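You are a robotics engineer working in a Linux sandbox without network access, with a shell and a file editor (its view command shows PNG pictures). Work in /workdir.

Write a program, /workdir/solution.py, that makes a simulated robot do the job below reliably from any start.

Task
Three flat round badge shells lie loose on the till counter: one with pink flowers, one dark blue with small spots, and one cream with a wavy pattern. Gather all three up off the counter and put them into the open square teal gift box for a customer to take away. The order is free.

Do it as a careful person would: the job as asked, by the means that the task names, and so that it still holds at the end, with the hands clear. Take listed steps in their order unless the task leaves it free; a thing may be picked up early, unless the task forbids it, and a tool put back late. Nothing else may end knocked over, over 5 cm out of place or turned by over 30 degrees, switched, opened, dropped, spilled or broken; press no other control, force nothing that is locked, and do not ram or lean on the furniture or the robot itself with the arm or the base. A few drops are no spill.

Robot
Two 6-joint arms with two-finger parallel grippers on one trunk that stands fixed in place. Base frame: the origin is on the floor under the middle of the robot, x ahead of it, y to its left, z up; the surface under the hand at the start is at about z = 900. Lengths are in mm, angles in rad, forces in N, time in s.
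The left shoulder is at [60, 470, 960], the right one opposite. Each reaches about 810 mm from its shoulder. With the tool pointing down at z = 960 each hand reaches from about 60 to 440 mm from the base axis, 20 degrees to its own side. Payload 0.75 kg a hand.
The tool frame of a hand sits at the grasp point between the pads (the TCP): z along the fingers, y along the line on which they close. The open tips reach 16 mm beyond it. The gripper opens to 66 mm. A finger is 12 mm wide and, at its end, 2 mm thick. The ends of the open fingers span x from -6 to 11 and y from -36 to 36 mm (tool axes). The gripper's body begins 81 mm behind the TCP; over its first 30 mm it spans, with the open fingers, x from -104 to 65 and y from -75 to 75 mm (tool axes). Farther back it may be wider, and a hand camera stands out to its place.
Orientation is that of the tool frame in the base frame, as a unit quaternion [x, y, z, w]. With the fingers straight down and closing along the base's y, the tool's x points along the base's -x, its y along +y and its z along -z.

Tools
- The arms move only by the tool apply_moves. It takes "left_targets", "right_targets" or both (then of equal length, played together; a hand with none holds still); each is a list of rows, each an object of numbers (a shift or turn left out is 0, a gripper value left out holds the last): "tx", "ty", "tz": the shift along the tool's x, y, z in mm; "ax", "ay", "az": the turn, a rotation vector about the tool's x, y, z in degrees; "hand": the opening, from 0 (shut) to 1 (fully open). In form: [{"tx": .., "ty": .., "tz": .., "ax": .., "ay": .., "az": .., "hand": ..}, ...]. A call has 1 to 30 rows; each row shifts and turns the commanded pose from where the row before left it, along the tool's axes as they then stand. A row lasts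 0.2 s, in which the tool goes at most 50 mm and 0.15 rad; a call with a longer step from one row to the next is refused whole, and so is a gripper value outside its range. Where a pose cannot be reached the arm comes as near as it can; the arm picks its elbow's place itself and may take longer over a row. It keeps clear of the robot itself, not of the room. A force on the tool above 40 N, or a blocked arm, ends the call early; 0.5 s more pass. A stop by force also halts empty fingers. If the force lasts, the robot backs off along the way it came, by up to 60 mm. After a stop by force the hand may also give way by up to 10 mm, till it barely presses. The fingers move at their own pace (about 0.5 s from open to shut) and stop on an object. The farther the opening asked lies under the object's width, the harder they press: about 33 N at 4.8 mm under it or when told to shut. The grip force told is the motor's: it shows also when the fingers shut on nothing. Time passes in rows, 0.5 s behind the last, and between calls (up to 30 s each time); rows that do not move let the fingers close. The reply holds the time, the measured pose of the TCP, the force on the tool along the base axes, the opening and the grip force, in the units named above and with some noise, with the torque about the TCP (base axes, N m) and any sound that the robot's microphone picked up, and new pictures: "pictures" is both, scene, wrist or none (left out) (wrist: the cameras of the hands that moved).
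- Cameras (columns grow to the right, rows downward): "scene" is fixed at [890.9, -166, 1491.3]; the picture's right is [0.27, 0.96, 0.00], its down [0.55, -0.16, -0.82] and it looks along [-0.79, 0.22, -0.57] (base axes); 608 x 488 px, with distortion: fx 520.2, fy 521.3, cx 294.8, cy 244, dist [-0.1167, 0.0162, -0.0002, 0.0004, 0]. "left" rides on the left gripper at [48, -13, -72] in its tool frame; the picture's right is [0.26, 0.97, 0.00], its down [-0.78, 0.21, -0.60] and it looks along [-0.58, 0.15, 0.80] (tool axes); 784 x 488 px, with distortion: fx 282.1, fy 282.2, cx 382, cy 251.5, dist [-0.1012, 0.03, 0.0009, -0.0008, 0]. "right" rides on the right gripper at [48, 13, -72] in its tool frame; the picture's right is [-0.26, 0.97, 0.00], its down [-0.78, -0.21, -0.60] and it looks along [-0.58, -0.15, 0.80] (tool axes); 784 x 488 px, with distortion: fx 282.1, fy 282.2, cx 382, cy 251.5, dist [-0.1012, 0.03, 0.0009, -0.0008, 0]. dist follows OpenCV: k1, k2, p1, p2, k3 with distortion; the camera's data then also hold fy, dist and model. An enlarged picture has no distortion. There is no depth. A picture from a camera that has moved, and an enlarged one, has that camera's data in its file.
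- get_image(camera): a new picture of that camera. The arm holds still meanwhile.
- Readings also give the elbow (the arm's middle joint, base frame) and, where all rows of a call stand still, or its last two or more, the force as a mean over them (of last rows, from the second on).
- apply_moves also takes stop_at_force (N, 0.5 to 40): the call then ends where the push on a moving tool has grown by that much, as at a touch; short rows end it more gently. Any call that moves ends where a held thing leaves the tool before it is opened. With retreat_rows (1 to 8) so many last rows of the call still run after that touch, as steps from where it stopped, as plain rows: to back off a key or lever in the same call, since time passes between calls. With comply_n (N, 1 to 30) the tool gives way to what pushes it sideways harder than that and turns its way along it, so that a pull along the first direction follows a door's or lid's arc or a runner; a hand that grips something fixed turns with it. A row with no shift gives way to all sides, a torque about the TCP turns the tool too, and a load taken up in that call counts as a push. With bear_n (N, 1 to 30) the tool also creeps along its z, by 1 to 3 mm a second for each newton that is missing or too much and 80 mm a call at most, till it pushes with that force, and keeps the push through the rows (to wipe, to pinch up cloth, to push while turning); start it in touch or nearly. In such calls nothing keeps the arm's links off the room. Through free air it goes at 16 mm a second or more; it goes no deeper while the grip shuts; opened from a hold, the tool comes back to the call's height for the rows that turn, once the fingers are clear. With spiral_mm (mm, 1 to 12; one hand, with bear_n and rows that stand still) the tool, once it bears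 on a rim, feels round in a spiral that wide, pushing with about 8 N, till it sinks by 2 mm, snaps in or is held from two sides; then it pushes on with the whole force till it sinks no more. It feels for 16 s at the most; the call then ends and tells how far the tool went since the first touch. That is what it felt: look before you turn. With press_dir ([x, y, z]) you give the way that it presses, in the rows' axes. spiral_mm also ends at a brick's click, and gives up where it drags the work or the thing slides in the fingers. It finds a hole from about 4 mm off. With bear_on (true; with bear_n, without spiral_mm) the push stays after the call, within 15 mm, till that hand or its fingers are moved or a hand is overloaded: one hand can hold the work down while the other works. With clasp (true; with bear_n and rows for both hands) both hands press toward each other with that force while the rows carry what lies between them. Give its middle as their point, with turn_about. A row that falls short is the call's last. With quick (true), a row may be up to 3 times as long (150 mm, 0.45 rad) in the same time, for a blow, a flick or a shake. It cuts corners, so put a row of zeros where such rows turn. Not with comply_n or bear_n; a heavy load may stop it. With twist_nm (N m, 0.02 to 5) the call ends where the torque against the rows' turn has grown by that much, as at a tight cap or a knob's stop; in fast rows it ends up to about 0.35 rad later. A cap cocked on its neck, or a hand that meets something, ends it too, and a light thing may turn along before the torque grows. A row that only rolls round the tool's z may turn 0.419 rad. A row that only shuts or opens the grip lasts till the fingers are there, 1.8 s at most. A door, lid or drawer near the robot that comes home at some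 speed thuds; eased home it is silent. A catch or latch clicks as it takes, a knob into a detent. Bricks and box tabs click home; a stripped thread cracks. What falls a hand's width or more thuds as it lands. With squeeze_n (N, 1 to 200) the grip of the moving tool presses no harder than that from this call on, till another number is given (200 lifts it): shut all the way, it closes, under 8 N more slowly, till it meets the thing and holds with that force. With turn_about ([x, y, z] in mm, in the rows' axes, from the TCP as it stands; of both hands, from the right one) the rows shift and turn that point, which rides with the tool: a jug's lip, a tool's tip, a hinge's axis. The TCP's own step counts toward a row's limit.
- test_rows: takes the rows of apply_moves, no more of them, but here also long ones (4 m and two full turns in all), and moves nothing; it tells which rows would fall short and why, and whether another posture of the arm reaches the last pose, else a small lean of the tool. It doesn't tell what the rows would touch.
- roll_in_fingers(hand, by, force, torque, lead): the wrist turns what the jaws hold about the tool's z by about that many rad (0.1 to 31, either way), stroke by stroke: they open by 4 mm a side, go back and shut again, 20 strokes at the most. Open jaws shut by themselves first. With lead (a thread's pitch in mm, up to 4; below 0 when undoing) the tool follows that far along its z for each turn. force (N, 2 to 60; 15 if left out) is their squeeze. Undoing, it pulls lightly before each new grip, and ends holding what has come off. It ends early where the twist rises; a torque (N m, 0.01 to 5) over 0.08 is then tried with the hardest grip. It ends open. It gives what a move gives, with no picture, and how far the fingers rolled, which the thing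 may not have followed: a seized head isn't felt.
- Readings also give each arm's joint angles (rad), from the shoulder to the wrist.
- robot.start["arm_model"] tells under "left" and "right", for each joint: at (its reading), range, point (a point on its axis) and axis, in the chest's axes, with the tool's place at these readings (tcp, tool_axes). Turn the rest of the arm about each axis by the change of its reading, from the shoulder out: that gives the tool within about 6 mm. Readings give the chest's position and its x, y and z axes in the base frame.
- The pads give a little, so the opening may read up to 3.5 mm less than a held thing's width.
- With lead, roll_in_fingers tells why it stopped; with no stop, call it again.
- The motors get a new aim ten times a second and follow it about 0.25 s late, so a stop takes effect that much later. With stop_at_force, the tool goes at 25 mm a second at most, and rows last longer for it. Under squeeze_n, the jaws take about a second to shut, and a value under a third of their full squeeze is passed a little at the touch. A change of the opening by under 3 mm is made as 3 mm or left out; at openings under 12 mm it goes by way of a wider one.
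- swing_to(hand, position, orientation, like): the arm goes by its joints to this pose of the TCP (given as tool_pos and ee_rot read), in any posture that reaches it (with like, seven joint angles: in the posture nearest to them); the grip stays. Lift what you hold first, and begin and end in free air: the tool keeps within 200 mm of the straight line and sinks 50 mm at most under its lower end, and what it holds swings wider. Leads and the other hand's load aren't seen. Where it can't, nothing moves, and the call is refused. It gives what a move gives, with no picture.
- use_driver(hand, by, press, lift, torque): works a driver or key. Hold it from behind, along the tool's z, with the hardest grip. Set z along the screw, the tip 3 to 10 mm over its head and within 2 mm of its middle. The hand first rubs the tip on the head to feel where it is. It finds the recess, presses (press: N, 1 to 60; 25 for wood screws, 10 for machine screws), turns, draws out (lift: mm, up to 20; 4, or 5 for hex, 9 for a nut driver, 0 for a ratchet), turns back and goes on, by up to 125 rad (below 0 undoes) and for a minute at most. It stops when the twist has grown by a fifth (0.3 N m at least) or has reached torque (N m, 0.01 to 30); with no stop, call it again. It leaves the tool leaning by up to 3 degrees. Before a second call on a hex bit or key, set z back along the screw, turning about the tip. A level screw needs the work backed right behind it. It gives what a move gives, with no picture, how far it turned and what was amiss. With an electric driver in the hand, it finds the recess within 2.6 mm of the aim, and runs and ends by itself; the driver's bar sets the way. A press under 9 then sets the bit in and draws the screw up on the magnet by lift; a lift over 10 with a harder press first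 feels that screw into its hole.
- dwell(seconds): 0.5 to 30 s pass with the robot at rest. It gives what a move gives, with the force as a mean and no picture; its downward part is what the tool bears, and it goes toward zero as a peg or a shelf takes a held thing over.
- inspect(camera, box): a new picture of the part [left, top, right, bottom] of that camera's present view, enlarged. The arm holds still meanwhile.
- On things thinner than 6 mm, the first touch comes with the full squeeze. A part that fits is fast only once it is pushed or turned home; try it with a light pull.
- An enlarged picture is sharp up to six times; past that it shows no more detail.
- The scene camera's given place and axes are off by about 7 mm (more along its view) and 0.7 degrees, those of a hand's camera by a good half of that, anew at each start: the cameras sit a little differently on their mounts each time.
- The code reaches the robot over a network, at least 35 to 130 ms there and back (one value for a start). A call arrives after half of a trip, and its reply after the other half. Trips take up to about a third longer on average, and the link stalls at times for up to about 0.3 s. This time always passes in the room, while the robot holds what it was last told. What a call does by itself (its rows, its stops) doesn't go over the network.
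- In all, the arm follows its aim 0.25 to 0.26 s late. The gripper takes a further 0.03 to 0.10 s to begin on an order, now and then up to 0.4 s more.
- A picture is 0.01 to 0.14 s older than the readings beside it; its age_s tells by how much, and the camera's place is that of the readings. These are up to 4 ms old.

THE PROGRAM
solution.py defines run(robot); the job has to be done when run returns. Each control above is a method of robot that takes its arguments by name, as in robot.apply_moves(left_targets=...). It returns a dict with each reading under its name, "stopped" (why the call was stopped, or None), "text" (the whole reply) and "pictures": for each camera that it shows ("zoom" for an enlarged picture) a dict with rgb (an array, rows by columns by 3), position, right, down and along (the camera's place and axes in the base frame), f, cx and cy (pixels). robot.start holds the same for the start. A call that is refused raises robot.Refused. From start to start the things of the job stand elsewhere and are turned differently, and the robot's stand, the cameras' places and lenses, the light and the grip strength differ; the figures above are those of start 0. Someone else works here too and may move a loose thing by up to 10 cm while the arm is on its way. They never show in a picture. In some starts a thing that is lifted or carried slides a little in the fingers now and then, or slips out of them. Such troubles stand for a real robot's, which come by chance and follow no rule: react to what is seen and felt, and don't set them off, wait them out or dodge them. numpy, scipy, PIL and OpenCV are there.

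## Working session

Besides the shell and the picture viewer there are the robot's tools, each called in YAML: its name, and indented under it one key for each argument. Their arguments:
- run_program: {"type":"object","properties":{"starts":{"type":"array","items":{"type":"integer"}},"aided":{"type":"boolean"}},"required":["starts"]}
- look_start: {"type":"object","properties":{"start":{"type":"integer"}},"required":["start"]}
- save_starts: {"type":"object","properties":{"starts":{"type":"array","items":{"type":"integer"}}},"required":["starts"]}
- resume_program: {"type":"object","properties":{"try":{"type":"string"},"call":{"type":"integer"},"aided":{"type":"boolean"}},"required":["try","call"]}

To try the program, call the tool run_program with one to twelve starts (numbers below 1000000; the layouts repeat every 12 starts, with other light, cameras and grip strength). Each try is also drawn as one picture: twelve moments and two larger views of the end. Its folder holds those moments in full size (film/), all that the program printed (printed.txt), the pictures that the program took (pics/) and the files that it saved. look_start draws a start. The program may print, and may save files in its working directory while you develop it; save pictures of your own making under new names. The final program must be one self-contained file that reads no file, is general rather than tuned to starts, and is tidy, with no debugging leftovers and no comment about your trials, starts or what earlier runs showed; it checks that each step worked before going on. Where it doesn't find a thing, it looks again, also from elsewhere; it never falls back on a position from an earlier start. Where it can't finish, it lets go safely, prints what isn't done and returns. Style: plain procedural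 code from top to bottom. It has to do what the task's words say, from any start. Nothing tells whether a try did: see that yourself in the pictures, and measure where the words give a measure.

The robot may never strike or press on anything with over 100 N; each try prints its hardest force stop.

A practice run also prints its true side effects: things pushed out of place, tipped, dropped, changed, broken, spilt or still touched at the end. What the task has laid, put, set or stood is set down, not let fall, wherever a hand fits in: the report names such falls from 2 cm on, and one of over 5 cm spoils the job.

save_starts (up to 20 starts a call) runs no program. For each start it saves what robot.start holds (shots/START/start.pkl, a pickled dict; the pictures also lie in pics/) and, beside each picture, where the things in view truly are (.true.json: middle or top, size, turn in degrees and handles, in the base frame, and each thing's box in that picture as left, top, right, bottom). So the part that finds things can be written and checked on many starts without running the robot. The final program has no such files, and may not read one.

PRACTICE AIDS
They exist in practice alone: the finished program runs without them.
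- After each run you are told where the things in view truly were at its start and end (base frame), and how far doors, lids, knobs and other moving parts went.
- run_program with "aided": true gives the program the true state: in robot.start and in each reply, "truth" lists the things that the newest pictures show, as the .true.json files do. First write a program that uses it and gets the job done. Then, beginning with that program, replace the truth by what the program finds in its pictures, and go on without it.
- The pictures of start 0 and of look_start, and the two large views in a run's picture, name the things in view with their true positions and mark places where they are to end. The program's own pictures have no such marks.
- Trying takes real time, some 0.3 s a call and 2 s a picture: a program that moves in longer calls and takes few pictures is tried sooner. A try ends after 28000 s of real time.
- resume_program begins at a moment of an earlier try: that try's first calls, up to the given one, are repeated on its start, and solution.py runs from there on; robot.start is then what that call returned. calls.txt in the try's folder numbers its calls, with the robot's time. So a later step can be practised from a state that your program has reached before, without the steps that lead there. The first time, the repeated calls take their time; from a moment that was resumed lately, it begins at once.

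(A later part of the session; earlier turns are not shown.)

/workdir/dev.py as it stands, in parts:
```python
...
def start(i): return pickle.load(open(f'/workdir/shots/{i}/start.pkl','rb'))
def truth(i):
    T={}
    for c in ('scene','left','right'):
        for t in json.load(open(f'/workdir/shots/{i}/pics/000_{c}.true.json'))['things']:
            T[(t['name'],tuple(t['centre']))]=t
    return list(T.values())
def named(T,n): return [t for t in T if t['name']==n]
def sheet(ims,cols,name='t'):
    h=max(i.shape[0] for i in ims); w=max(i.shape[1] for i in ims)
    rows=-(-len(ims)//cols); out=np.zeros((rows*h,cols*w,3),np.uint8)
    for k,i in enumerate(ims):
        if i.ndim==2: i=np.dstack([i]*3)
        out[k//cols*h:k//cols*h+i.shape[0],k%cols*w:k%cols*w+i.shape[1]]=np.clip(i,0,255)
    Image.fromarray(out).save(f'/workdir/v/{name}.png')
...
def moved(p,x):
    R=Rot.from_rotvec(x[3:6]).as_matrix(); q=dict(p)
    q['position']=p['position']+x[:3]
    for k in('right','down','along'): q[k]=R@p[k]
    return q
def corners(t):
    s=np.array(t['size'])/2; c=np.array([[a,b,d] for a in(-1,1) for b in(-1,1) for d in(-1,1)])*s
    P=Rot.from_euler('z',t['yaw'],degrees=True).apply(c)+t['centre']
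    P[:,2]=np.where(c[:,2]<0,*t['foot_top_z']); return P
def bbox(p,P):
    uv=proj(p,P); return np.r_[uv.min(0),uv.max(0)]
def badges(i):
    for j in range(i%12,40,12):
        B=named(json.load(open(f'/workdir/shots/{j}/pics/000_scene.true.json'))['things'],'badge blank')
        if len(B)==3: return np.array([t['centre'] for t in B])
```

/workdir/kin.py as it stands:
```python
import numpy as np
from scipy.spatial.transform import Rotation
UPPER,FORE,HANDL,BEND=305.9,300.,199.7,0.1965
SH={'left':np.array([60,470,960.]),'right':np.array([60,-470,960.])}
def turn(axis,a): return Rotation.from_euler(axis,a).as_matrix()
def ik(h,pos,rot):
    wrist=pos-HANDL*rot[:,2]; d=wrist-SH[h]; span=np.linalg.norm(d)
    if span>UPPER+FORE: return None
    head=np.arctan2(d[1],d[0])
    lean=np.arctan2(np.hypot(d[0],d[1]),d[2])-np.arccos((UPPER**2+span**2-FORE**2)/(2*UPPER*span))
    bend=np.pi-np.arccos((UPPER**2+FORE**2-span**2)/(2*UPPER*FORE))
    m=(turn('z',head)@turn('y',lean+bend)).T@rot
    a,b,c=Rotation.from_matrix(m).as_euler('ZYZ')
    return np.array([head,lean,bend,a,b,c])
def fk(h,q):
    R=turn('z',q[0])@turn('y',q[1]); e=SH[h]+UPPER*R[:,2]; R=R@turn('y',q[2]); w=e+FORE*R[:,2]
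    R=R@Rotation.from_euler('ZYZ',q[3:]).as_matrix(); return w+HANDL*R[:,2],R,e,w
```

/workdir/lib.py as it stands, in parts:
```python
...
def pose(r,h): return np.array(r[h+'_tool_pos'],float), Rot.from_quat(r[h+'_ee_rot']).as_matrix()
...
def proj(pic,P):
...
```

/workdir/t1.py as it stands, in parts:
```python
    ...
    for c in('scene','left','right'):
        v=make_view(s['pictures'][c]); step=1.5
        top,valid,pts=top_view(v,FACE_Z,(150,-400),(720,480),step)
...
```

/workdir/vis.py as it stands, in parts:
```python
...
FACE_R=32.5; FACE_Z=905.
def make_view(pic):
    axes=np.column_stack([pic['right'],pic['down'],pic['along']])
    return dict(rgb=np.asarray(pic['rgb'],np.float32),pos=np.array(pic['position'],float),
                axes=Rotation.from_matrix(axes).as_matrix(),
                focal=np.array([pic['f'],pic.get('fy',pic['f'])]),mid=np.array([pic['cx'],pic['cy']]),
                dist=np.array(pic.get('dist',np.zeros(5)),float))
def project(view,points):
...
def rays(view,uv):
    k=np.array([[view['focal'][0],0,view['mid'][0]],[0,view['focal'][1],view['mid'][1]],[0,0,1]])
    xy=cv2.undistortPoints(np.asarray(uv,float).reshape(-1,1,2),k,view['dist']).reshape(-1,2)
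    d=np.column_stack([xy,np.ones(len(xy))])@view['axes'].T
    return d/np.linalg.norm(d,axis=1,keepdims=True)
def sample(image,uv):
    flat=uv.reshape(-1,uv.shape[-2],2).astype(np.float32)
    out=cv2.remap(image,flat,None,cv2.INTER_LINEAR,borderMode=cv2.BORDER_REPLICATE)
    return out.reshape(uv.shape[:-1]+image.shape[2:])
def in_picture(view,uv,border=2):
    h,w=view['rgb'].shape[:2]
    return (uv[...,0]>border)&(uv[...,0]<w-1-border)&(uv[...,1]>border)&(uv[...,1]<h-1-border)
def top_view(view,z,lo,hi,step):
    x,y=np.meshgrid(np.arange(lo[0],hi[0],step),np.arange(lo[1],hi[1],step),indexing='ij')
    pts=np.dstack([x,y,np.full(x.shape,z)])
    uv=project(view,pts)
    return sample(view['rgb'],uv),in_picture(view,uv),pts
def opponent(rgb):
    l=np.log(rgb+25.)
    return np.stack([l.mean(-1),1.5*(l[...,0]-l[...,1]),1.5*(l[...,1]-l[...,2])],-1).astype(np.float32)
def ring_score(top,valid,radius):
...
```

View /workdir/v/t.png

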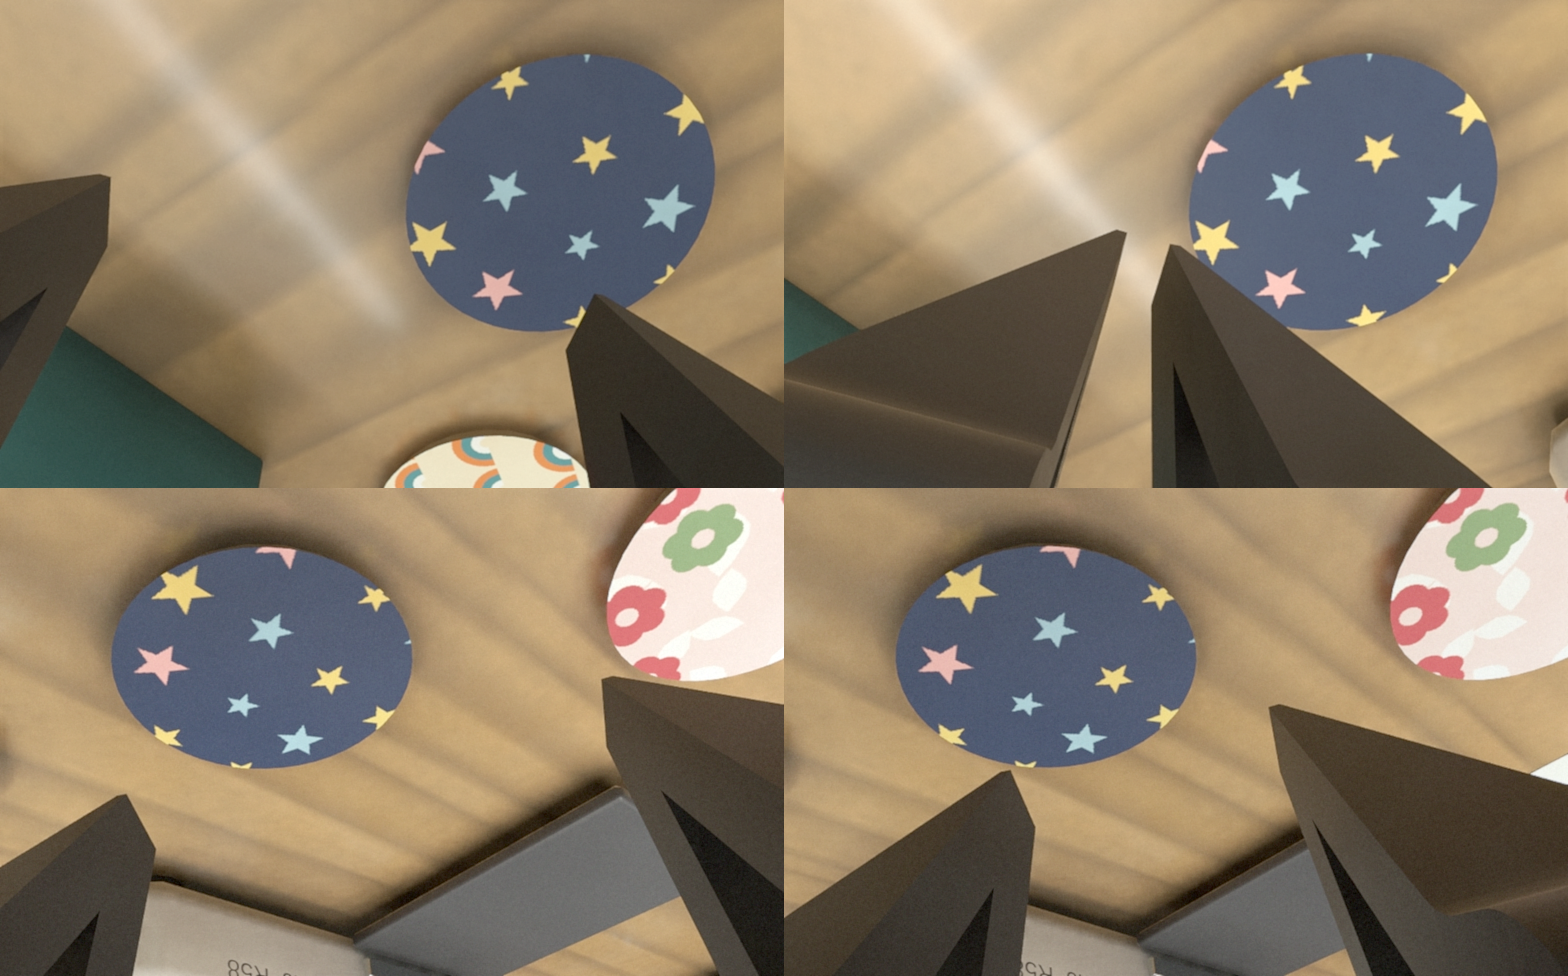

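```bash
cd /workdir; cat >> vis.py <<'EOF'
def along(a,b,n):
    """n short segments spread along the edge a-b"""
    t=((np.arange(n)+.5)/n)[:,None,None]+np.array([[-.002],[.002]])
    return np.asarray(a,float)+t*(np.asarray(b,float)-a)
def edge_frame(view,pieces):
    uv=project(view,pieces); t=uv[...,1,:]-uv[...,0,:]
    t/=np.linalg.norm(t,axis=-1,keepdims=True)+1e-9
    return uv.mean(-2),np.stack([t[...,1],-t[...,0]],-1)
def find_edges(view,uv,normal,width):
    steps=np.arange(-width-1.5,width+1.6,.5)
    side=np.stack([-normal[:,1],normal[:,0]],-1)
    line=uv[:,None]+steps[:,None]*normal[:,None]
    prof=opponent(np.mean([sample(view['rgb'],line+k*side[:,None]) for k in(-1,0,1)],0))
    g=np.linalg.norm(ndimage.gaussian_filter1d(prof,1.6,axis=1,order=1,mode='nearest'),axis=2)*2
    k=2+np.argmax((np.sqrt(g)*(1-.5*(steps/(width+1.5))**2))[:,2:-2],axis=1); i=np.arange(len(uv))
    lo,hi=np.maximum(k-2,0),np.minimum(k+2,len(steps)-1)
    k=np.clip(np.argmax(np.where((np.arange(len(steps))>=lo[:,None])&(np.arange(len(steps))<=hi[:,None]),g,0),axis=1),1,len(steps)-2)
    a,b,c=g[i,k-1],g[i,k],g[i,k+1]
    off=steps[k]+.5*np.clip(.5*(a-c)/np.minimum(a-2*b+c,-1e-9),-1,1)
    return uv+off[:,None]*normal,(b>.025)&(b>=a)&(b>=c)&in_picture(view,uv,4)
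def fit_outline(view,outline,spread,widths,x=None,skip=None):
    spread=np.asarray(spread,float)
    x=np.zeros(len(spread)) if x is None else x
    for w in widths:
        uv,n=edge_frame(view,outline(x)); hit,ok=find_edges(view,uv,n,w)
        if skip is not None: ok&=~skip(uv)
        gap=lambda x:((project(view,outline(x).mean(-2))-hit)*n).sum(-1)
        sc=max(.4,w/8)
        def res(x):
            d=gap(x)[ok]/sc
            return np.r_[np.sign(d)*np.sqrt(np.log1p(d*d)),x/spread]
        x=least_squares(res,x,x_scale=spread,max_nfev=15).x
    return x,ok&(abs(gap(x))<1.),hit,n
def circle(c,normal,r,n=90):
    a=np.cross(normal,[0,1,0]); a/=np.linalg.norm(a); b=np.cross(normal,a)
    t=(np.arange(n)*2*np.pi/n)[:,None]+[-.003,.003]
    return c+r*(np.cos(t)[...,None]*a+np.sin(t)[...,None]*b)
EOF
cat > t3.py <<'EOF'
from dev import *
from vis import *
from lib import pose
def fingers(g,op):
    out=[]
    for s,(x0,x1) in((-1,g[0:2]),(1,g[2:4])):
        th,a,b,c,d,w=g[4:10]; L=25; y=op/2+w
        V=np.array([[x1+b*L,s*(y+th+c*L),16-L],[x1,s*(y+th),16],[x1,s*y,16],[x0,s*y,16],[x0-a*L,s*(y+d*L),16-L]])
        out+=[along(V[0],V[1],20),along(V[1],V[2],3)[1:2],along(V[2],V[3],12)[1:-1],along(V[3],V[4],20)]
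    return np.vstack(out)
def rigid(P,x): return Rotation.from_rotvec(x[3:6]).apply(P.reshape(-1,3)-[48,0,-72]).reshape(P.shape)+[48,0,-72]+x[:3]
data=[]
for st in(2,4,5):
    s,log=pickle.load(open(f'runs/005_start{st}/log.pkl','rb'))
    for k,(t,h,c,r) in enumerate(log):
        if t=='tips':
            v=make_view(r['pictures']['zoom']); rr=log[k-1][3]; p,R=pose(rr,h)
            v['pos']=R.T@(v['pos']-p); v['axes']=R.T@v['axes']; print(v['pos'],v['axes'][:,2]*100,v['axes'][:,0]*100)
            if rr[h+'_opening']>20: data.append(((st,h),v,rr[h+'_opening']))
keys=sorted({d[0] for d in data})
g=np.array([-5,7,-5,7,2,.33,.33,.33,0,0.]); X={}
for key in keys:
    _,v,op=[d for d in data if d[0]==key][0]; P=fingers(g,op); lum=np.log(cv2.GaussianBlur(v['rgb'],(0,0),3)+25).mean(-1)
    G=np.mgrid[-9:9.1:1,-9:9.1:1,-9:9.1:1.5].reshape(3,-1).T
    uv,n=edge_frame(v,P+G[:,None,None]); sc=abs(sample(lum,uv+4*n)-sample(lum,uv-4*n)).clip(0,.5).mean(1)
    X[key]=np.r_[G[sc.argmax()],0,0,0]
for w in(14,10,6,4,3,3):
    H=[]
    for key,v,op in data:
        uv,n=edge_frame(v,rigid(fingers(g,op),X[key])); H.append((*find_edges(v,uv,n,w),n))
    def res(z):
        out=[]
        for (key,v,op),(hit,ok,n) in zip(data,H):
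            x=z[10+6*keys.index(key):][:6]
            d=((project(v,rigid(fingers(z[:10],op),x).mean(1))-hit)*n).sum(1)[ok]/max(.4,w/6); out.append(np.sign(d)*np.sqrt(np.log1p(d*d)))
        return np.r_[np.concatenate(out),(z[10:].reshape(-1,6)/[3,3,3,.005,.005,.005]).ravel()]
    r=least_squares(res,np.r_[g,np.concatenate([X[k] for k in keys])],x_scale='jac'); g=r.x[:10]
    for i,k in enumerate(keys): X[k]=r.x[10+6*i:][:6]
np.set_printoptions(precision=3); print(g,np.median(abs(r.fun)))
for k in keys: print(k,X[k][:3],np.degrees(X[k][3:]))
ims=[]
for key,v,op in data[::3]:
    im=(255*(v['rgb']/255)**.7).astype(np.uint8).copy()
    for u in project(v,rigid(fingers(g,op),X[key]).mean(1)): cv2.circle(im,(int(u[0]*16),int(u[1]*16)),20,(0,255,0),-1,cv2.LINE_AA,4)
    ims.append(im[120:])
sheet(ims,2)
EOF
python3 t3.py | tail -12
```

```text
[ 48.36 -12.52 -72.73] [-57.72  15.27  80.22] [25.59 96.67  0.01]
[ 48.22 -12.97 -72.81] [-57.55  15.45  80.31] [25.87 96.6  -0.04]
[ 47.8   13.44 -73.08] [-57.59 -15.17  80.33] [-25.6   96.67  -0.09]
[ 47.69  13.6  -72.98] [-57.53 -15.23  80.36] [-25.61  96.67  -0.02]
[ 48.02  13.39 -72.94] [-57.82 -15.04  80.19] [-25.39  96.72  -0.16]
[-3.513  6.39  -3.581  6.485  1.547  0.334  0.2    0.431  0.088 -0.05 ] 0.5479286931531768
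(2, 'left') [-2.029 -1.824  1.847] [-0.092 -0.027  0.103]
(2, 'right') [-4.554  0.331  1.957] [1.072 0.325 0.642]
(4, 'left') [0.494 3.694 5.171] [0.343 0.063 0.306]
(4, 'right') [ 7.228  2.88  -3.914] [1.291 0.172 0.495]
(5, 'left') [ 0.32   2.236 -7.722] [ 0.523 -0.603  0.471]
(5, 'right') [-1.429  2.449  5.717] [0.214 0.163 0.059]
```

View /workdir/v/t.png

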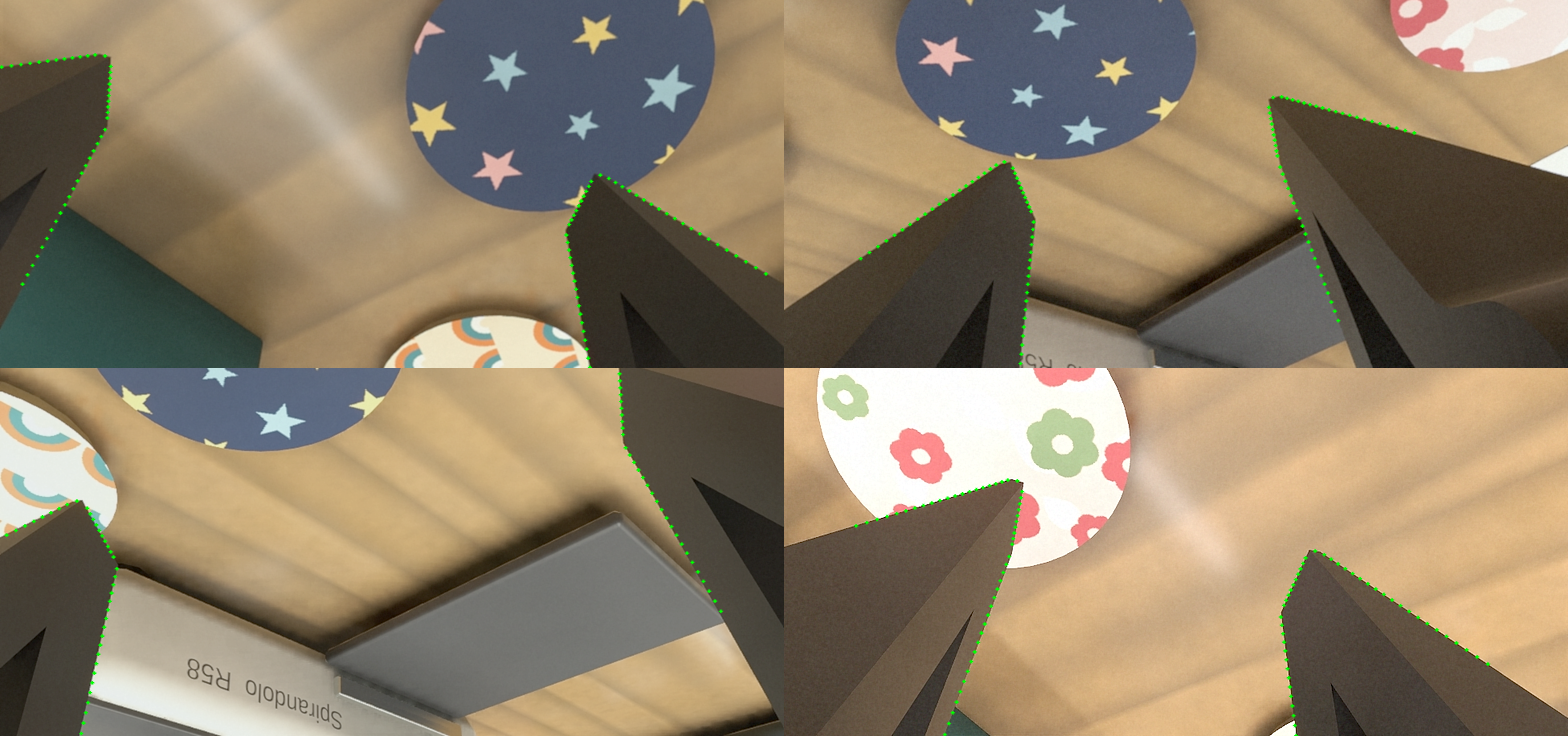

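```bash
cd /workdir
cat >> t3.py <<'EOF'
pickle.dump((g,X),open('v/mounts.pkl','wb'))
EOF
python3 t3.py >/dev/null; cat > t4.py <<'EOF'
from dev import *
from vis import *
from lib import pose
from kin import ik
g,X=pickle.load(open('v/mounts.pkl','rb'))
np.set_printoptions(precision=1)
for st in(2,4,5):
    s,log=pickle.load(open(f'runs/005_start{st}/log.pkl','rb')); B=badges(st)
    for t,h,c,r in log:
        if t!='view': continue
        v=make_view(r['pictures'][h]); p,R=pose(r,h); x=X[(st,h)]
        Rm=Rotation.from_rotvec(x[3:]).as_matrix(); c0=np.array([48,0,-72.])
        cp=R.T@(v['pos']-p); ca=R.T@v['axes']
        v['pos']=p+R@(Rm.T@(cp-c0-x[:3])+c0); v['axes']=R@Rm.T@ca
        top,valid,pts=top_view(v,FACE_Z,(200,-150),(560,260),1.5)
        sc=np.max([ring_score(top,valid,FACE_R*k/1.5) for k in(.92,1,1.08)],0)
        H=[];ind=[]
        for b in B:
            m=np.where(np.linalg.norm(pts[...,:2]-b[:2],axis=2)<36,sc,0); k=np.unravel_index(m.argmax(),m.shape)
            if m[k]<.45: continue
            c0=pts[k]; ray=(c0-v['pos']); ray/=abs(ray[2])
            out=lambda x:circle(c0+[x[0],x[1],0]+x[2]*ray,np.array([x[3],x[4],1])/np.linalg.norm([x[3],x[4],1]),FACE_R)
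            y,ok,hit,n=fit_outline(v,out,[5,5,10,.1,.1],(6,4,3,2))
            if ok.mean()>.5: H.append((b,hit[ok])); ind.append(np.r_[np.degrees(y[3:5]),ok.mean()*100])
        if len(H)<2: continue
        def res(z):
            Q=Rotation.from_rotvec(z[3:6]).as_matrix(); w=dict(v,pos=p+z[:3]+Q@(v['pos']-p),axes=Q@v['axes']); o=[]
            for b,hit in H:
                d=rays(w,hit); P=w['pos']+d*((FACE_Z-w['pos'][2])/d[:,2])[:,None]; o.append(np.linalg.norm(P[:,:2]-b[:2],axis=1)-z[6])
            return np.concatenate(o)
        z=least_squares(res,np.r_[np.zeros(6),FACE_R],x_scale='jac',loss='soft_l1',f_scale=.2)
        Q=Rotation.from_rotvec(z.x[3:6]).as_matrix()
        print(st,h[0],len(H),'dp',z.x[:3],'rot(tool)',np.degrees(R.T@z.x[3:6]),'R %.2f rms %.2f'%(z.x[6],np.std(z.fun)),'n',np.degrees(Q.T[:2,2]),*ind)
EOF
python3 t4.py
```

```text
2 l 2 dp [-1.7 -3.5  3. ] rot(tool) [-0.  -0.2 -1.9] R 33.32 rms 0.33 n [ 0.1 -0.2] [ 1.2 -1.3 91.1] [ 1.  -1.1 95.6]
2 l 2 dp [-2.4 -2.8  2.4] rot(tool) [ 0.1 -0.4 -1.9] R 33.33 rms 0.27 n [ 0.1 -0.4] [ 0.9 -1.1 86.7] [ 0.6 -0.7 90. ]
2 l 3 dp [-2.4 -3.  -0.6] rot(tool) [ 0.6 -0.9 -1.7] R 33.21 rms 0.35 n [ 0.6 -0.9] [ 1.4 -2.1 62.2] [ 0.7 -0.9 91.1] [ 0.8 -0.9 96.7]
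2 l 2 dp [-2.3 -2.6  2.3] rot(tool) [ 0.1 -0.3 -1.8] R 33.33 rms 0.26 n [-0.3 -0.6] [ 0.5 -1.1 92.2] [ 0.6 -1.4 77.8]
2 r 3 dp [-2.   0.7  0.2] rot(tool) [-0.2 -0.5  1.4] R 33.13 rms 0.34 n [-0.4  0.8] [ 0.1  0.8 97.8] [-0.3  0.8 94.4] [-0.7  1.1 93.3]
2 r 3 dp [-2.1  0.4 -0.9] rot(tool) [-0.2 -0.4  1.6] R 33.12 rms 0.37 n [-0.4  0.7] [-0.1  0.7 93.3] [-0.4  0.9 92.2] [-0.7  1.  94.4]
2 r 3 dp [-1.5  0.9  0.4] rot(tool) [ 0.6 -1.   1.7] R 33.10 rms 0.33 n [-0.1  1. ] [ 0.4  1.  98.9] [-0.1  1.2 94.4] [-0.3  1.2 72.2]
2 r 3 dp [-2.4  0.7 -1.8] rot(tool) [-0.6  0.6  1. ] R 33.16 rms 0.38 n [-1.   0.6] [ 0.2 -0.3 56.7] [-0.6  0.8 91.1] [-1.2  0.8 90. ]
2 r 3 dp [-1.4 -0.7 -0.6] rot(tool) [ 0.3 -0.4  2. ] R 33.13 rms 0.37 n [-0.6  0.8] [-0.2  0.7 97.8] [-0.5  1.  94.4] [-1.   1.1 94.4]
4 l 2 dp [-3.4 -4.8  2.8] rot(tool) [ 1.8 -0.4 -4. ] R 33.28 rms 0.26 n [-1.3 -1.6] [-0.4 -2.1 92.2] [-0.7 -2.5 73.3]
4 l 2 dp [-4.7 -5.   1.3] rot(tool) [ 2.   0.3 -3.9] R 33.26 rms 0.25 n [-1. -2.] [-0.1 -2.4 95.6] [-0.5 -2.2 98.9]
4 l 2 dp [-2.6 -2.2  1.2] rot(tool) [ 1.3 -1.9 -3.8] R 33.19 rms 0.18 n [-1.2 -2. ] [-0.3 -2.2 91.1] [-1.2 -2.1 77.8]
4 l 2 dp [-4.2 -3.4  2.3] rot(tool) [ 1.6 -0.6 -4.4] R 33.31 rms 0.22 n [-1.9 -2.3] [-1.  -2.5 93.3] [-1.4 -2.4 80. ]
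4 r 2 dp [-1.   3.6  2.6] rot(tool) [ 3.  -0.8 -2.6] R 33.19 rms 0.18 n [ 3.6 -1.4] [ 4.3 -1.7 94.4] [ 4.  -1.5 98.9]
4 r 2 dp [-4.  -4.3 14.6] rot(tool) [-0.5 -0.1 -4.7] R 35.71 rms 0.58 n [ 1.1 -0.6] [ 4.2 -1.7 93.3] [-0.6  1.2 58.9]
4 r 3 dp [-1.2  3.7 -3.4] rot(tool) [ 3.5  1.5 -2.7] R 32.98 rms 0.99 n [ 4.2 -1.6] [12.  -6.7 58.9] [ 4.5 -1.6 95.6] [ 4.1 -1.5 98.9]
4 r 2 dp [-2.1  5.6  4.6] rot(tool) [ 1.7 -2.2 -2.6] R 33.22 rms 0.23 n [ 3.2 -1.3] [ 3.8 -1.7 94.4] [  3.5  -1.4 100. ]
4 r 2 dp [-7.5 -3.8 16.7] rot(tool) [-2.   0.6 -5. ] R 36.02 rms 0.60 n [ 0.8 -1.3] [ 4.2 -1.7 94.4] [ 0.  -1.2 76.7]
5 l 2 dp [-5.4 -4.5  3.6] rot(tool) [ 3.5 -1.9 -2.3] R 33.02 rms 0.24 n [-1.6 -3.8] [-1.2 -4.  96.7] [-2.1 -3.6 81.1]
5 l 2 dp [-5.3 -3.8  2.6] rot(tool) [ 3.6 -1.8 -2.7] R 33.05 rms 0.23 n [-1.8 -3.8] [-1.5 -4.  86.7] [-2.1 -3.7 80. ]
5 l 3 dp [-6.5 -4.  -0.5] rot(tool) [ 4.4 -0.1 -2.1] R 33.13 rms 0.20 n [-1.5 -4.3] [-1.4 -4.  96.7] [-1.3 -4.6 62.2] [-1.6 -4.2 98.9]
5 l 2 dp [ -8.9 -15.4  -8.6] rot(tool) [-1.1 -1.4 -3.4] R 30.23 rms 1.67 n [ 1.1 -1.2] [-1.7 -4.1 98.9] [-9.4 -1.2 61.1]
5 l 2 dp [-4.7 -1.9  2.6] rot(tool) [ 3.6 -1.9 -3.2] R 33.23 rms 0.14 n [-2.2 -4.2] [-1.8 -4.2 98.9] [-2.2 -4.2 87.8]
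5 r 2 dp [  5.  -12.9  -2.9] rot(tool) [0.4 3.4 5.2] R 33.12 rms 0.20 n [-3.  -2.1] [-2.5 -2.4 92.2] [-3.  -2.3 97.8]
5 r 2 dp [  5.3 -11.9  -2.4] rot(tool) [2.4 2.7 5.2] R 33.37 rms 0.15 n [-2.2 -1.4] [-1.7 -0.5 56.7] [-2.1 -1.4 97.8]
5 r 2 dp [-6.8 -3.7 -4.7] rot(tool) [5.4 3.6 5.5] R 31.09 rms 1.62 n [-0.8 -3.6] [-3.6 -2.  90. ] [ 5.1 -3.3 60. ]
```

```bash
cd /workdir
cat >> dev.py <<'EOF'
def true_scene(i):
    a=np.linspace(0,6.283,100)
    p=start(i)['pictures']['scene']; T=json.load(open(f'/workdir/shots/{i}/pics/000_scene.true.json'))['things']
    U=[t for t in T if t['name'] in('open gift box','order card')]; B=named(T,'badge blank')
    circ=lambda c:np.c_[33*np.cos(a)+c[0],33*np.sin(a)+c[1],0*a+905.5]
    def f(x):
        q=moved(p,x); o=np.array([.5,-.5,.5,-.5])*0
        return np.concatenate([bbox(q,corners(t))-t['box'] for t in U]+[bbox(q,circ(t['centre']))-t['box'] for t in B]+[x[:3]/15,x[3:6]/.02])
    return moved(p,least_squares(f,np.zeros(6),x_scale=[1,1,1,.001,.001,.001]).x)
def wire(im,uvf,lo,hi,col,k=1):
    c=np.array([[a,b,d] for a in(lo[0],hi[0]) for b in(lo[1],hi[1]) for d in(lo[2],hi[2])],float); uv=(uvf(c)+.5)*k-.5
    for i in range(8):
        for j in(1,2,4):
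            if not i&j: cv2.line(im,tuple(np.int32(uv[i]*16)),tuple(np.int32(uv[i|j]*16)),col,1,cv2.LINE_AA,4)
EOF
cat > t5.py <<'EOF'
from dev import *
ims=[]
for i in (7,8,14,18,22,33):
    p=true_scene(i); T=truth(i); c=np.array(named(T,'receipt printer')[0]['centre'])-[493,170,939] if named(T,'receipt printer') else 0
    im=cv2.resize((255*(p['rgb']/255)**.7).astype(np.uint8),None,fx=2,fy=2,interpolation=cv2.INTER_CUBIC)
    for lo,hi,col in(((465,75,900),(625,265,950),(255,0,0)),((475,148,950),(620,262,1055),(0,255,0)),((361,160,910),(465,250,916),(0,0,255))):
        wire(im,lambda P:proj(p,P+c),lo,hi,col,2)
    u,v=np.int32(proj(p,[510,170,960]+c)[0]*2); ims.append(np.pad(im,((300,300),(300,300),(0,0)))[v+110:v+490,u+70:u+530])
sheet(ims,3)
EOF
python3 t5.py
```

```text
Traceback (most recent call last):
  File "/workdir/t5.py", line 8, in <module>
    u,v=np.int32(proj(p,[510,170,960]+c)[0]*2); ims.append(np.pad(im,((300,300),(300,300),(0,0)))[v+110:v+490,u+70:u+530])
                        ~~~~~~~~~~~~~^~
TypeError: can only concatenate list (not "int") to list
```

View /workdir/v/t.png

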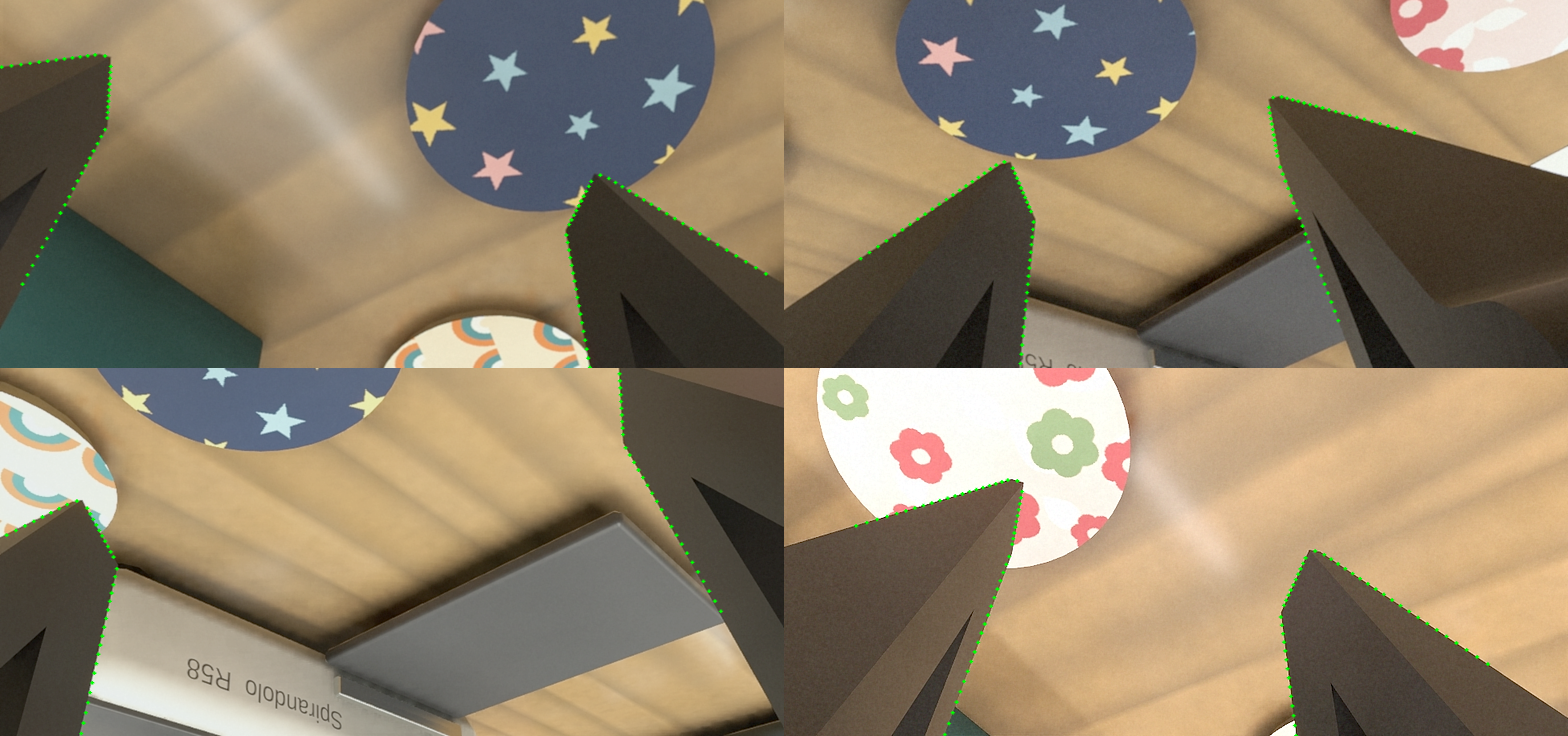

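```bash
cd /workdir; sed -i 's/ else 0$/ else np.zeros(3)/; s/(7,8,14,18,22,33)/(7,8,14,6,22,33)/' t5.py; sed -i 's/np.array(named(T,.receipt printer.)\[0\]\[.centre.\])-\[493,170,939\] if/np.array(named(T,"receipt printer")[0]["centre"])-[493,170,939] if/' t5.py; python3 t5.py && echo ok
```

```text
ok
```

View /workdir/v/t.png

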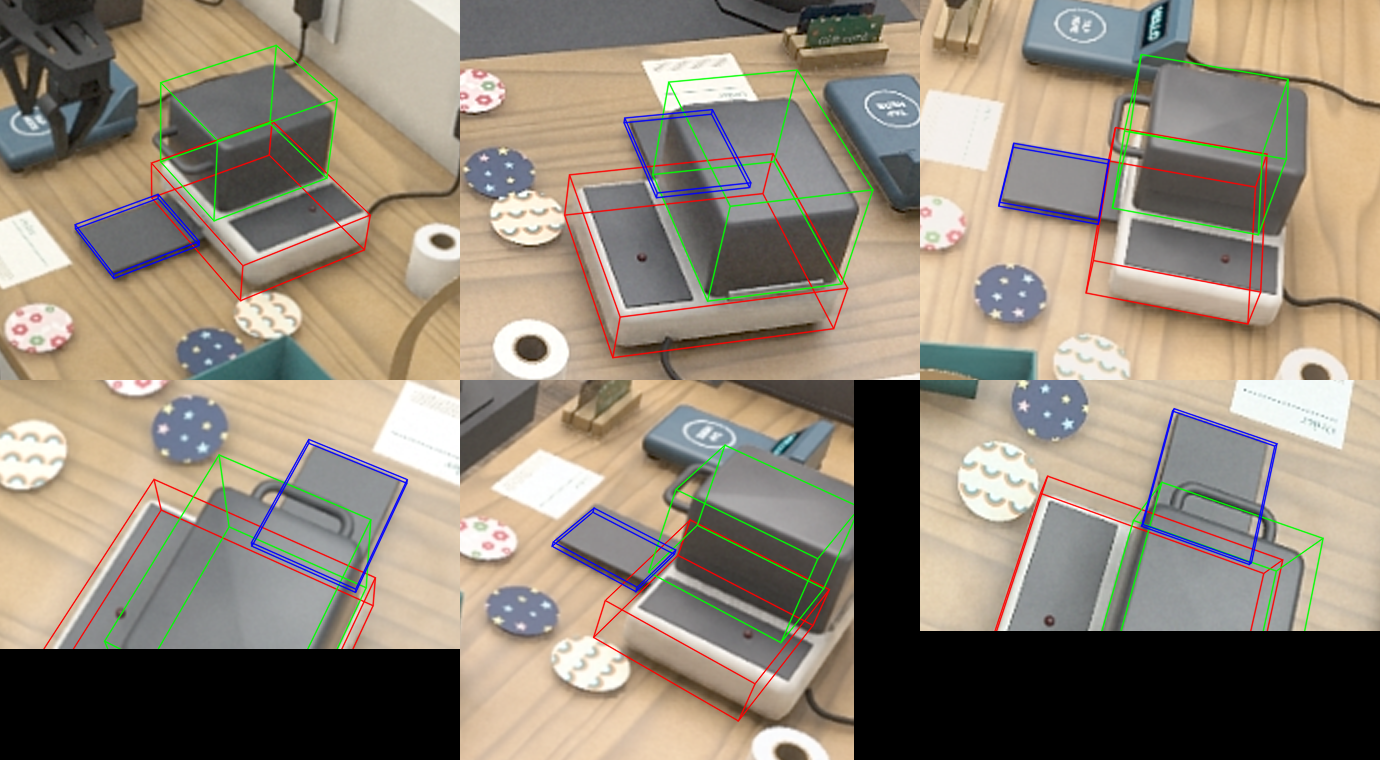

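```bash
cd /workdir; cat >> vis.py <<'EOF'
def block_edges(lo,hi,eye,spacing=14,counts=None):
    """pieces along those edges of a cuboid that can be seen from eye"""
    lo,hi=np.asarray(lo,float),np.asarray(hi,float); out=[]
    for k in range(3):
        i,j=(k+1)%3,(k+2)%3
        for a,seen_a in((lo[i],eye[i]<lo[i]),(hi[i],eye[i]>hi[i])):
            for b,seen_b in((lo[j],eye[j]<lo[j]),(hi[j],eye[j]>hi[j])):
                if seen_a or seen_b:
                    p,q=lo.copy(),hi.copy(); p[i]=q[i]=a; p[j]=q[j]=b
                    out.append(along(p,q,counts or max(1,round((hi[k]-lo[k])/spacing))))
    return np.vstack(out)
EOF
cat > t6.py <<'EOF'
from dev import *
from vis import *
def vmoved(v,x):
    Q=Rotation.from_rotvec(x[3:6]).as_matrix(); return dict(v,pos=v['pos']+x[:3],axes=Q@v['axes'])
V={}
for i in range(40):
    v=make_view(true_scene(i)); T=truth(i); b=named(T,'open gift box')[0]
    R=Rotation.from_euler('z',b['yaw'],degrees=True).as_matrix(); c=np.r_[b['centre'][:2],900]
    P=np.vstack([block_edges([-85,-85,0],[85,85,80],R.T@(v['pos']-c),7)@R.T+c]+[circle(np.r_[x[:2],905.5],np.array([0,0,1.]),33,40) for x in badges(i)])
    m=np.array([400,0,900.])
    out=lambda x:(P-m)@Rotation.from_rotvec(x[3:]).as_matrix().T+m+x[:3]
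    x,ok,_,_=fit_outline(v,out,[5,5,10,.01,.01,.01],(5,3,2,2))
    Q=Rotation.from_rotvec(x[3:]).as_matrix()
    V[i]=dict(v,pos=Q.T@(v['pos']-m-x[:3])+m,axes=Q.T@v['axes'])
pickle.dump(V,open('v/truecams.pkl','wb'))
SH={3:(50,-50),10:(50,50),11:(0,-50)}
g=np.array([475,75,900,625,265,948, 480,148,950,620,262,1040, 361,165,908,475,245,914, 485,85,948,615,138,950.]).reshape(-1,2,3)
def model(g,v,i):
    s=np.r_[SH.get(i%12,(0,0)),0]; return np.vstack([block_edges(a,b,v['pos']-s,counts=8)[:] +s for a,b in zip(g[:,0],g[:,1])])
for w in(6,4,3,2):
    g0=g.copy(); H={}
    def mdl(g,i):
        s=np.r_[SH.get(i%12,(0,0)),0]; out=[]
        for (a,b),(a0,b0) in zip(g,g0):
            P=block_edges(a0,b0,V[i]['pos']-s,counts=8); out.append((P-a0)/(b0-a0)*(b-a)+a+s)
        return np.vstack(out)
    for i,v in V.items():
        uv,n=edge_frame(v,mdl(g,i)); H[i]=(*find_edges(v,uv,n,w),n)
    def res(z):
        o=[]
        for i,v in V.items():
            hit,ok,n=H[i]; d=((project(v,mdl(z.reshape(-1,2,3),i).mean(1))-hit)*n).sum(1)[ok]/max(.7,w/4); o.append(np.sign(d)*np.sqrt(np.log1p(d*d)))
        return np.r_[np.concatenate(o),(z-g0.ravel())/3]
    g=least_squares(res,g.ravel(),max_nfev=6).x.reshape(-1,2,3)
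print(g.reshape(-1,6))
ims=[]
for i in (7,8,14,6,22,33):
    v=V[i]; c=np.r_[SH.get(i%12,(0,0)),0]
    im=cv2.resize((255*(v['rgb']/255)**.7).astype(np.uint8),None,fx=2,fy=2,interpolation=cv2.INTER_CUBIC)
    for (lo,hi),col in zip(g,((255,0,0),(0,255,0),(0,0,255),(255,255,0))): wire(im,lambda P:project(v,P+c),lo,hi,col,2)
    u,w=np.int32(project(v,[510,170,960]+c)*2); ims.append(np.pad(im,((300,300),(300,300),(0,0)))[w+130:w+470,u+70:u+530])
sheet(ims,3)
EOF
time python3 t6.py
```

```text
[[ 484.03   83.6   898.09  620.83  264.43  949.31]
 [ 482.67  151.35  946.55  617.1   262.58 1032.38]
 [ 361.54  167.05  910.16  474.95  246.83  910.11]
 [ 483.79   84.46  946.18  618.11  139.89  947.6 ]]
real	0m14.189s
user	0m15.907s
sys	0m0.504s
```

View /workdir/v/t.png

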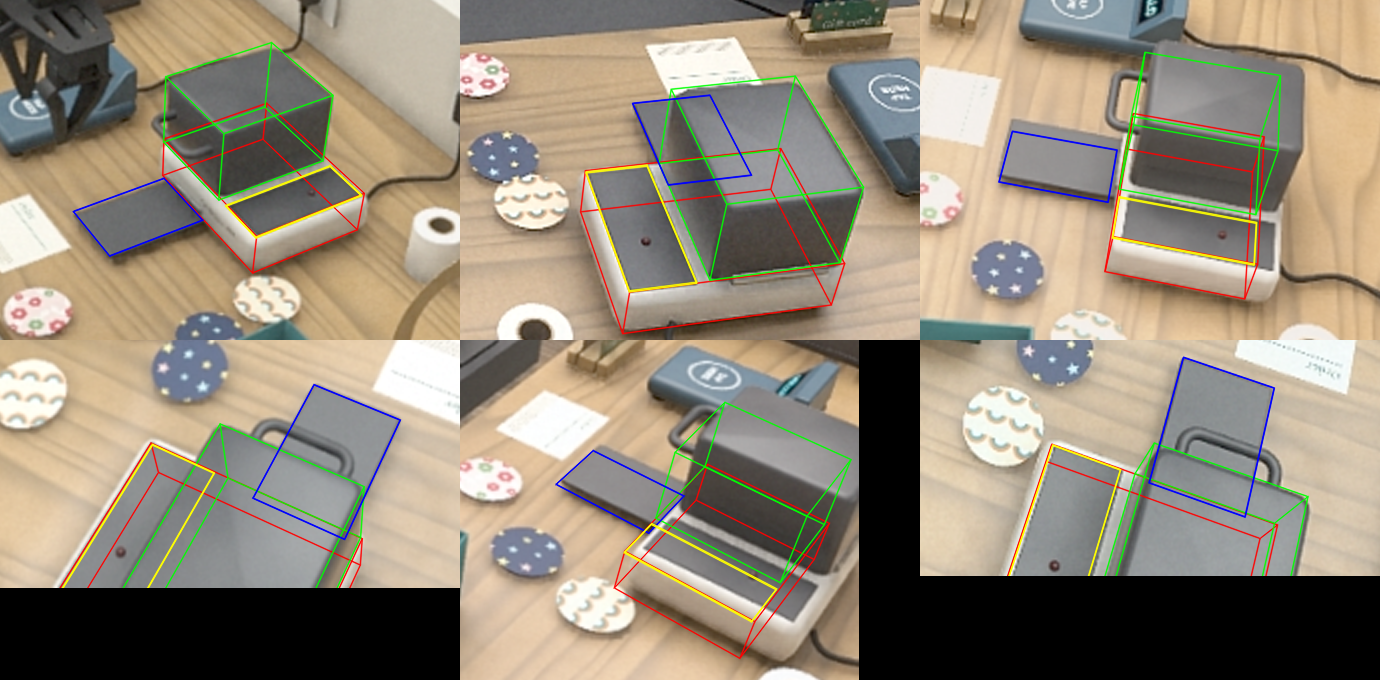

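```bash
cd /workdir
cat > t7.py <<'EOF'
from dev import *
from vis import *
from lib import pose
s,log=pickle.load(open('runs/003_start0/log.pkl','rb')); V=pickle.load(open('v/truecams.pkl','rb'))[0]
tips={'zfront':[(239,374),(336,375)],'zside':[None,(908-608,405)],'zback':[(339,868-486),(240,869-486)],'ztouch':[(888-608,732-486),(952-608,836-486)]}
ims=[]
for k,(t,r) in enumerate(log):
    if t in tips:
        v=make_view(r['pictures']['zoom']); v['pos']=V['pos']; v['axes']=V['axes']; p,R=pose(log[k-1][1],'left')
        def T(x,P): return np.asarray(P,float)@(Rotation.from_rotvec(x[3:]).as_matrix()@R).T+p+x[:3]
        def res(x):
            uv=project(v,T(x,[[2.5,-34,16],[2.5,34,16]])); 
            o=[uv[i]-tips[t][i] for i in(0,1) if tips[t][i]]
            return np.r_[np.concatenate(o),x[:3]/10,x[3:]/.03]
        x=least_squares(res,np.zeros(6),x_scale='jac').x; print(t,x[:3],np.degrees(x[3:]))
        im=(255*(v['rgb']/255)**.55).astype(np.uint8).copy(); f=lambda P:project(v,T(x,P))
        for lo,hi,col in(((-22,-75,-100),(24,75,-81),(255,0,0)),((-34,-25,-100),(34,25,-81),(255,128,0)),((-104,-22,-130),(-60,22,-88),(0,255,0)),((44,-26,-92),(65,-4,-68),(0,0,255)),((-18,38,-81),(20,62,-55),(0,255,255)),((-18,-62,-81),(20,-38,-55),(0,255,255)),((-25,-22,-205),(25,22,-100),(255,255,255))):
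            wire(im,f,lo,hi,col)
        for sg in(-1,1):
            A=np.array([[-2.5,33,16],[7.5,33,16],[7.5,35,16],[-2.5,35,16]])*[1,sg,1]; B=np.array([[-24,38,-45],[24,38,-45],[24,60,-45],[-24,60,-45]])*[1,sg,1]
            a,b=np.int32(f(A)),np.int32(f(B)); cv2.polylines(im,[a,b],True,(255,255,0))
            for i in range(4): cv2.line(im,tuple(a[i]),tuple(b[i]),(255,255,0))
        ims.append(im[20:430,20:500] if t!='ztouch' else im[:410,20:500])
sheet([cv2.resize(i,None,fx=1.3,fy=1.3) for i in ims],2)
EOF
python3 t7.py
```

```text
zfront [-4.96  7.26 -7.84] [-1.18  0.39  0.21]
zside [ 1.91  2.68 -0.45] [ 0.02 -0.01  0.05]
zback [-0.43  5.37 -5.42] [-0.44  0.15  0.21]
ztouch [ 0.56  0.49 -1.99] [-0.   -0.17 -0.68]
```

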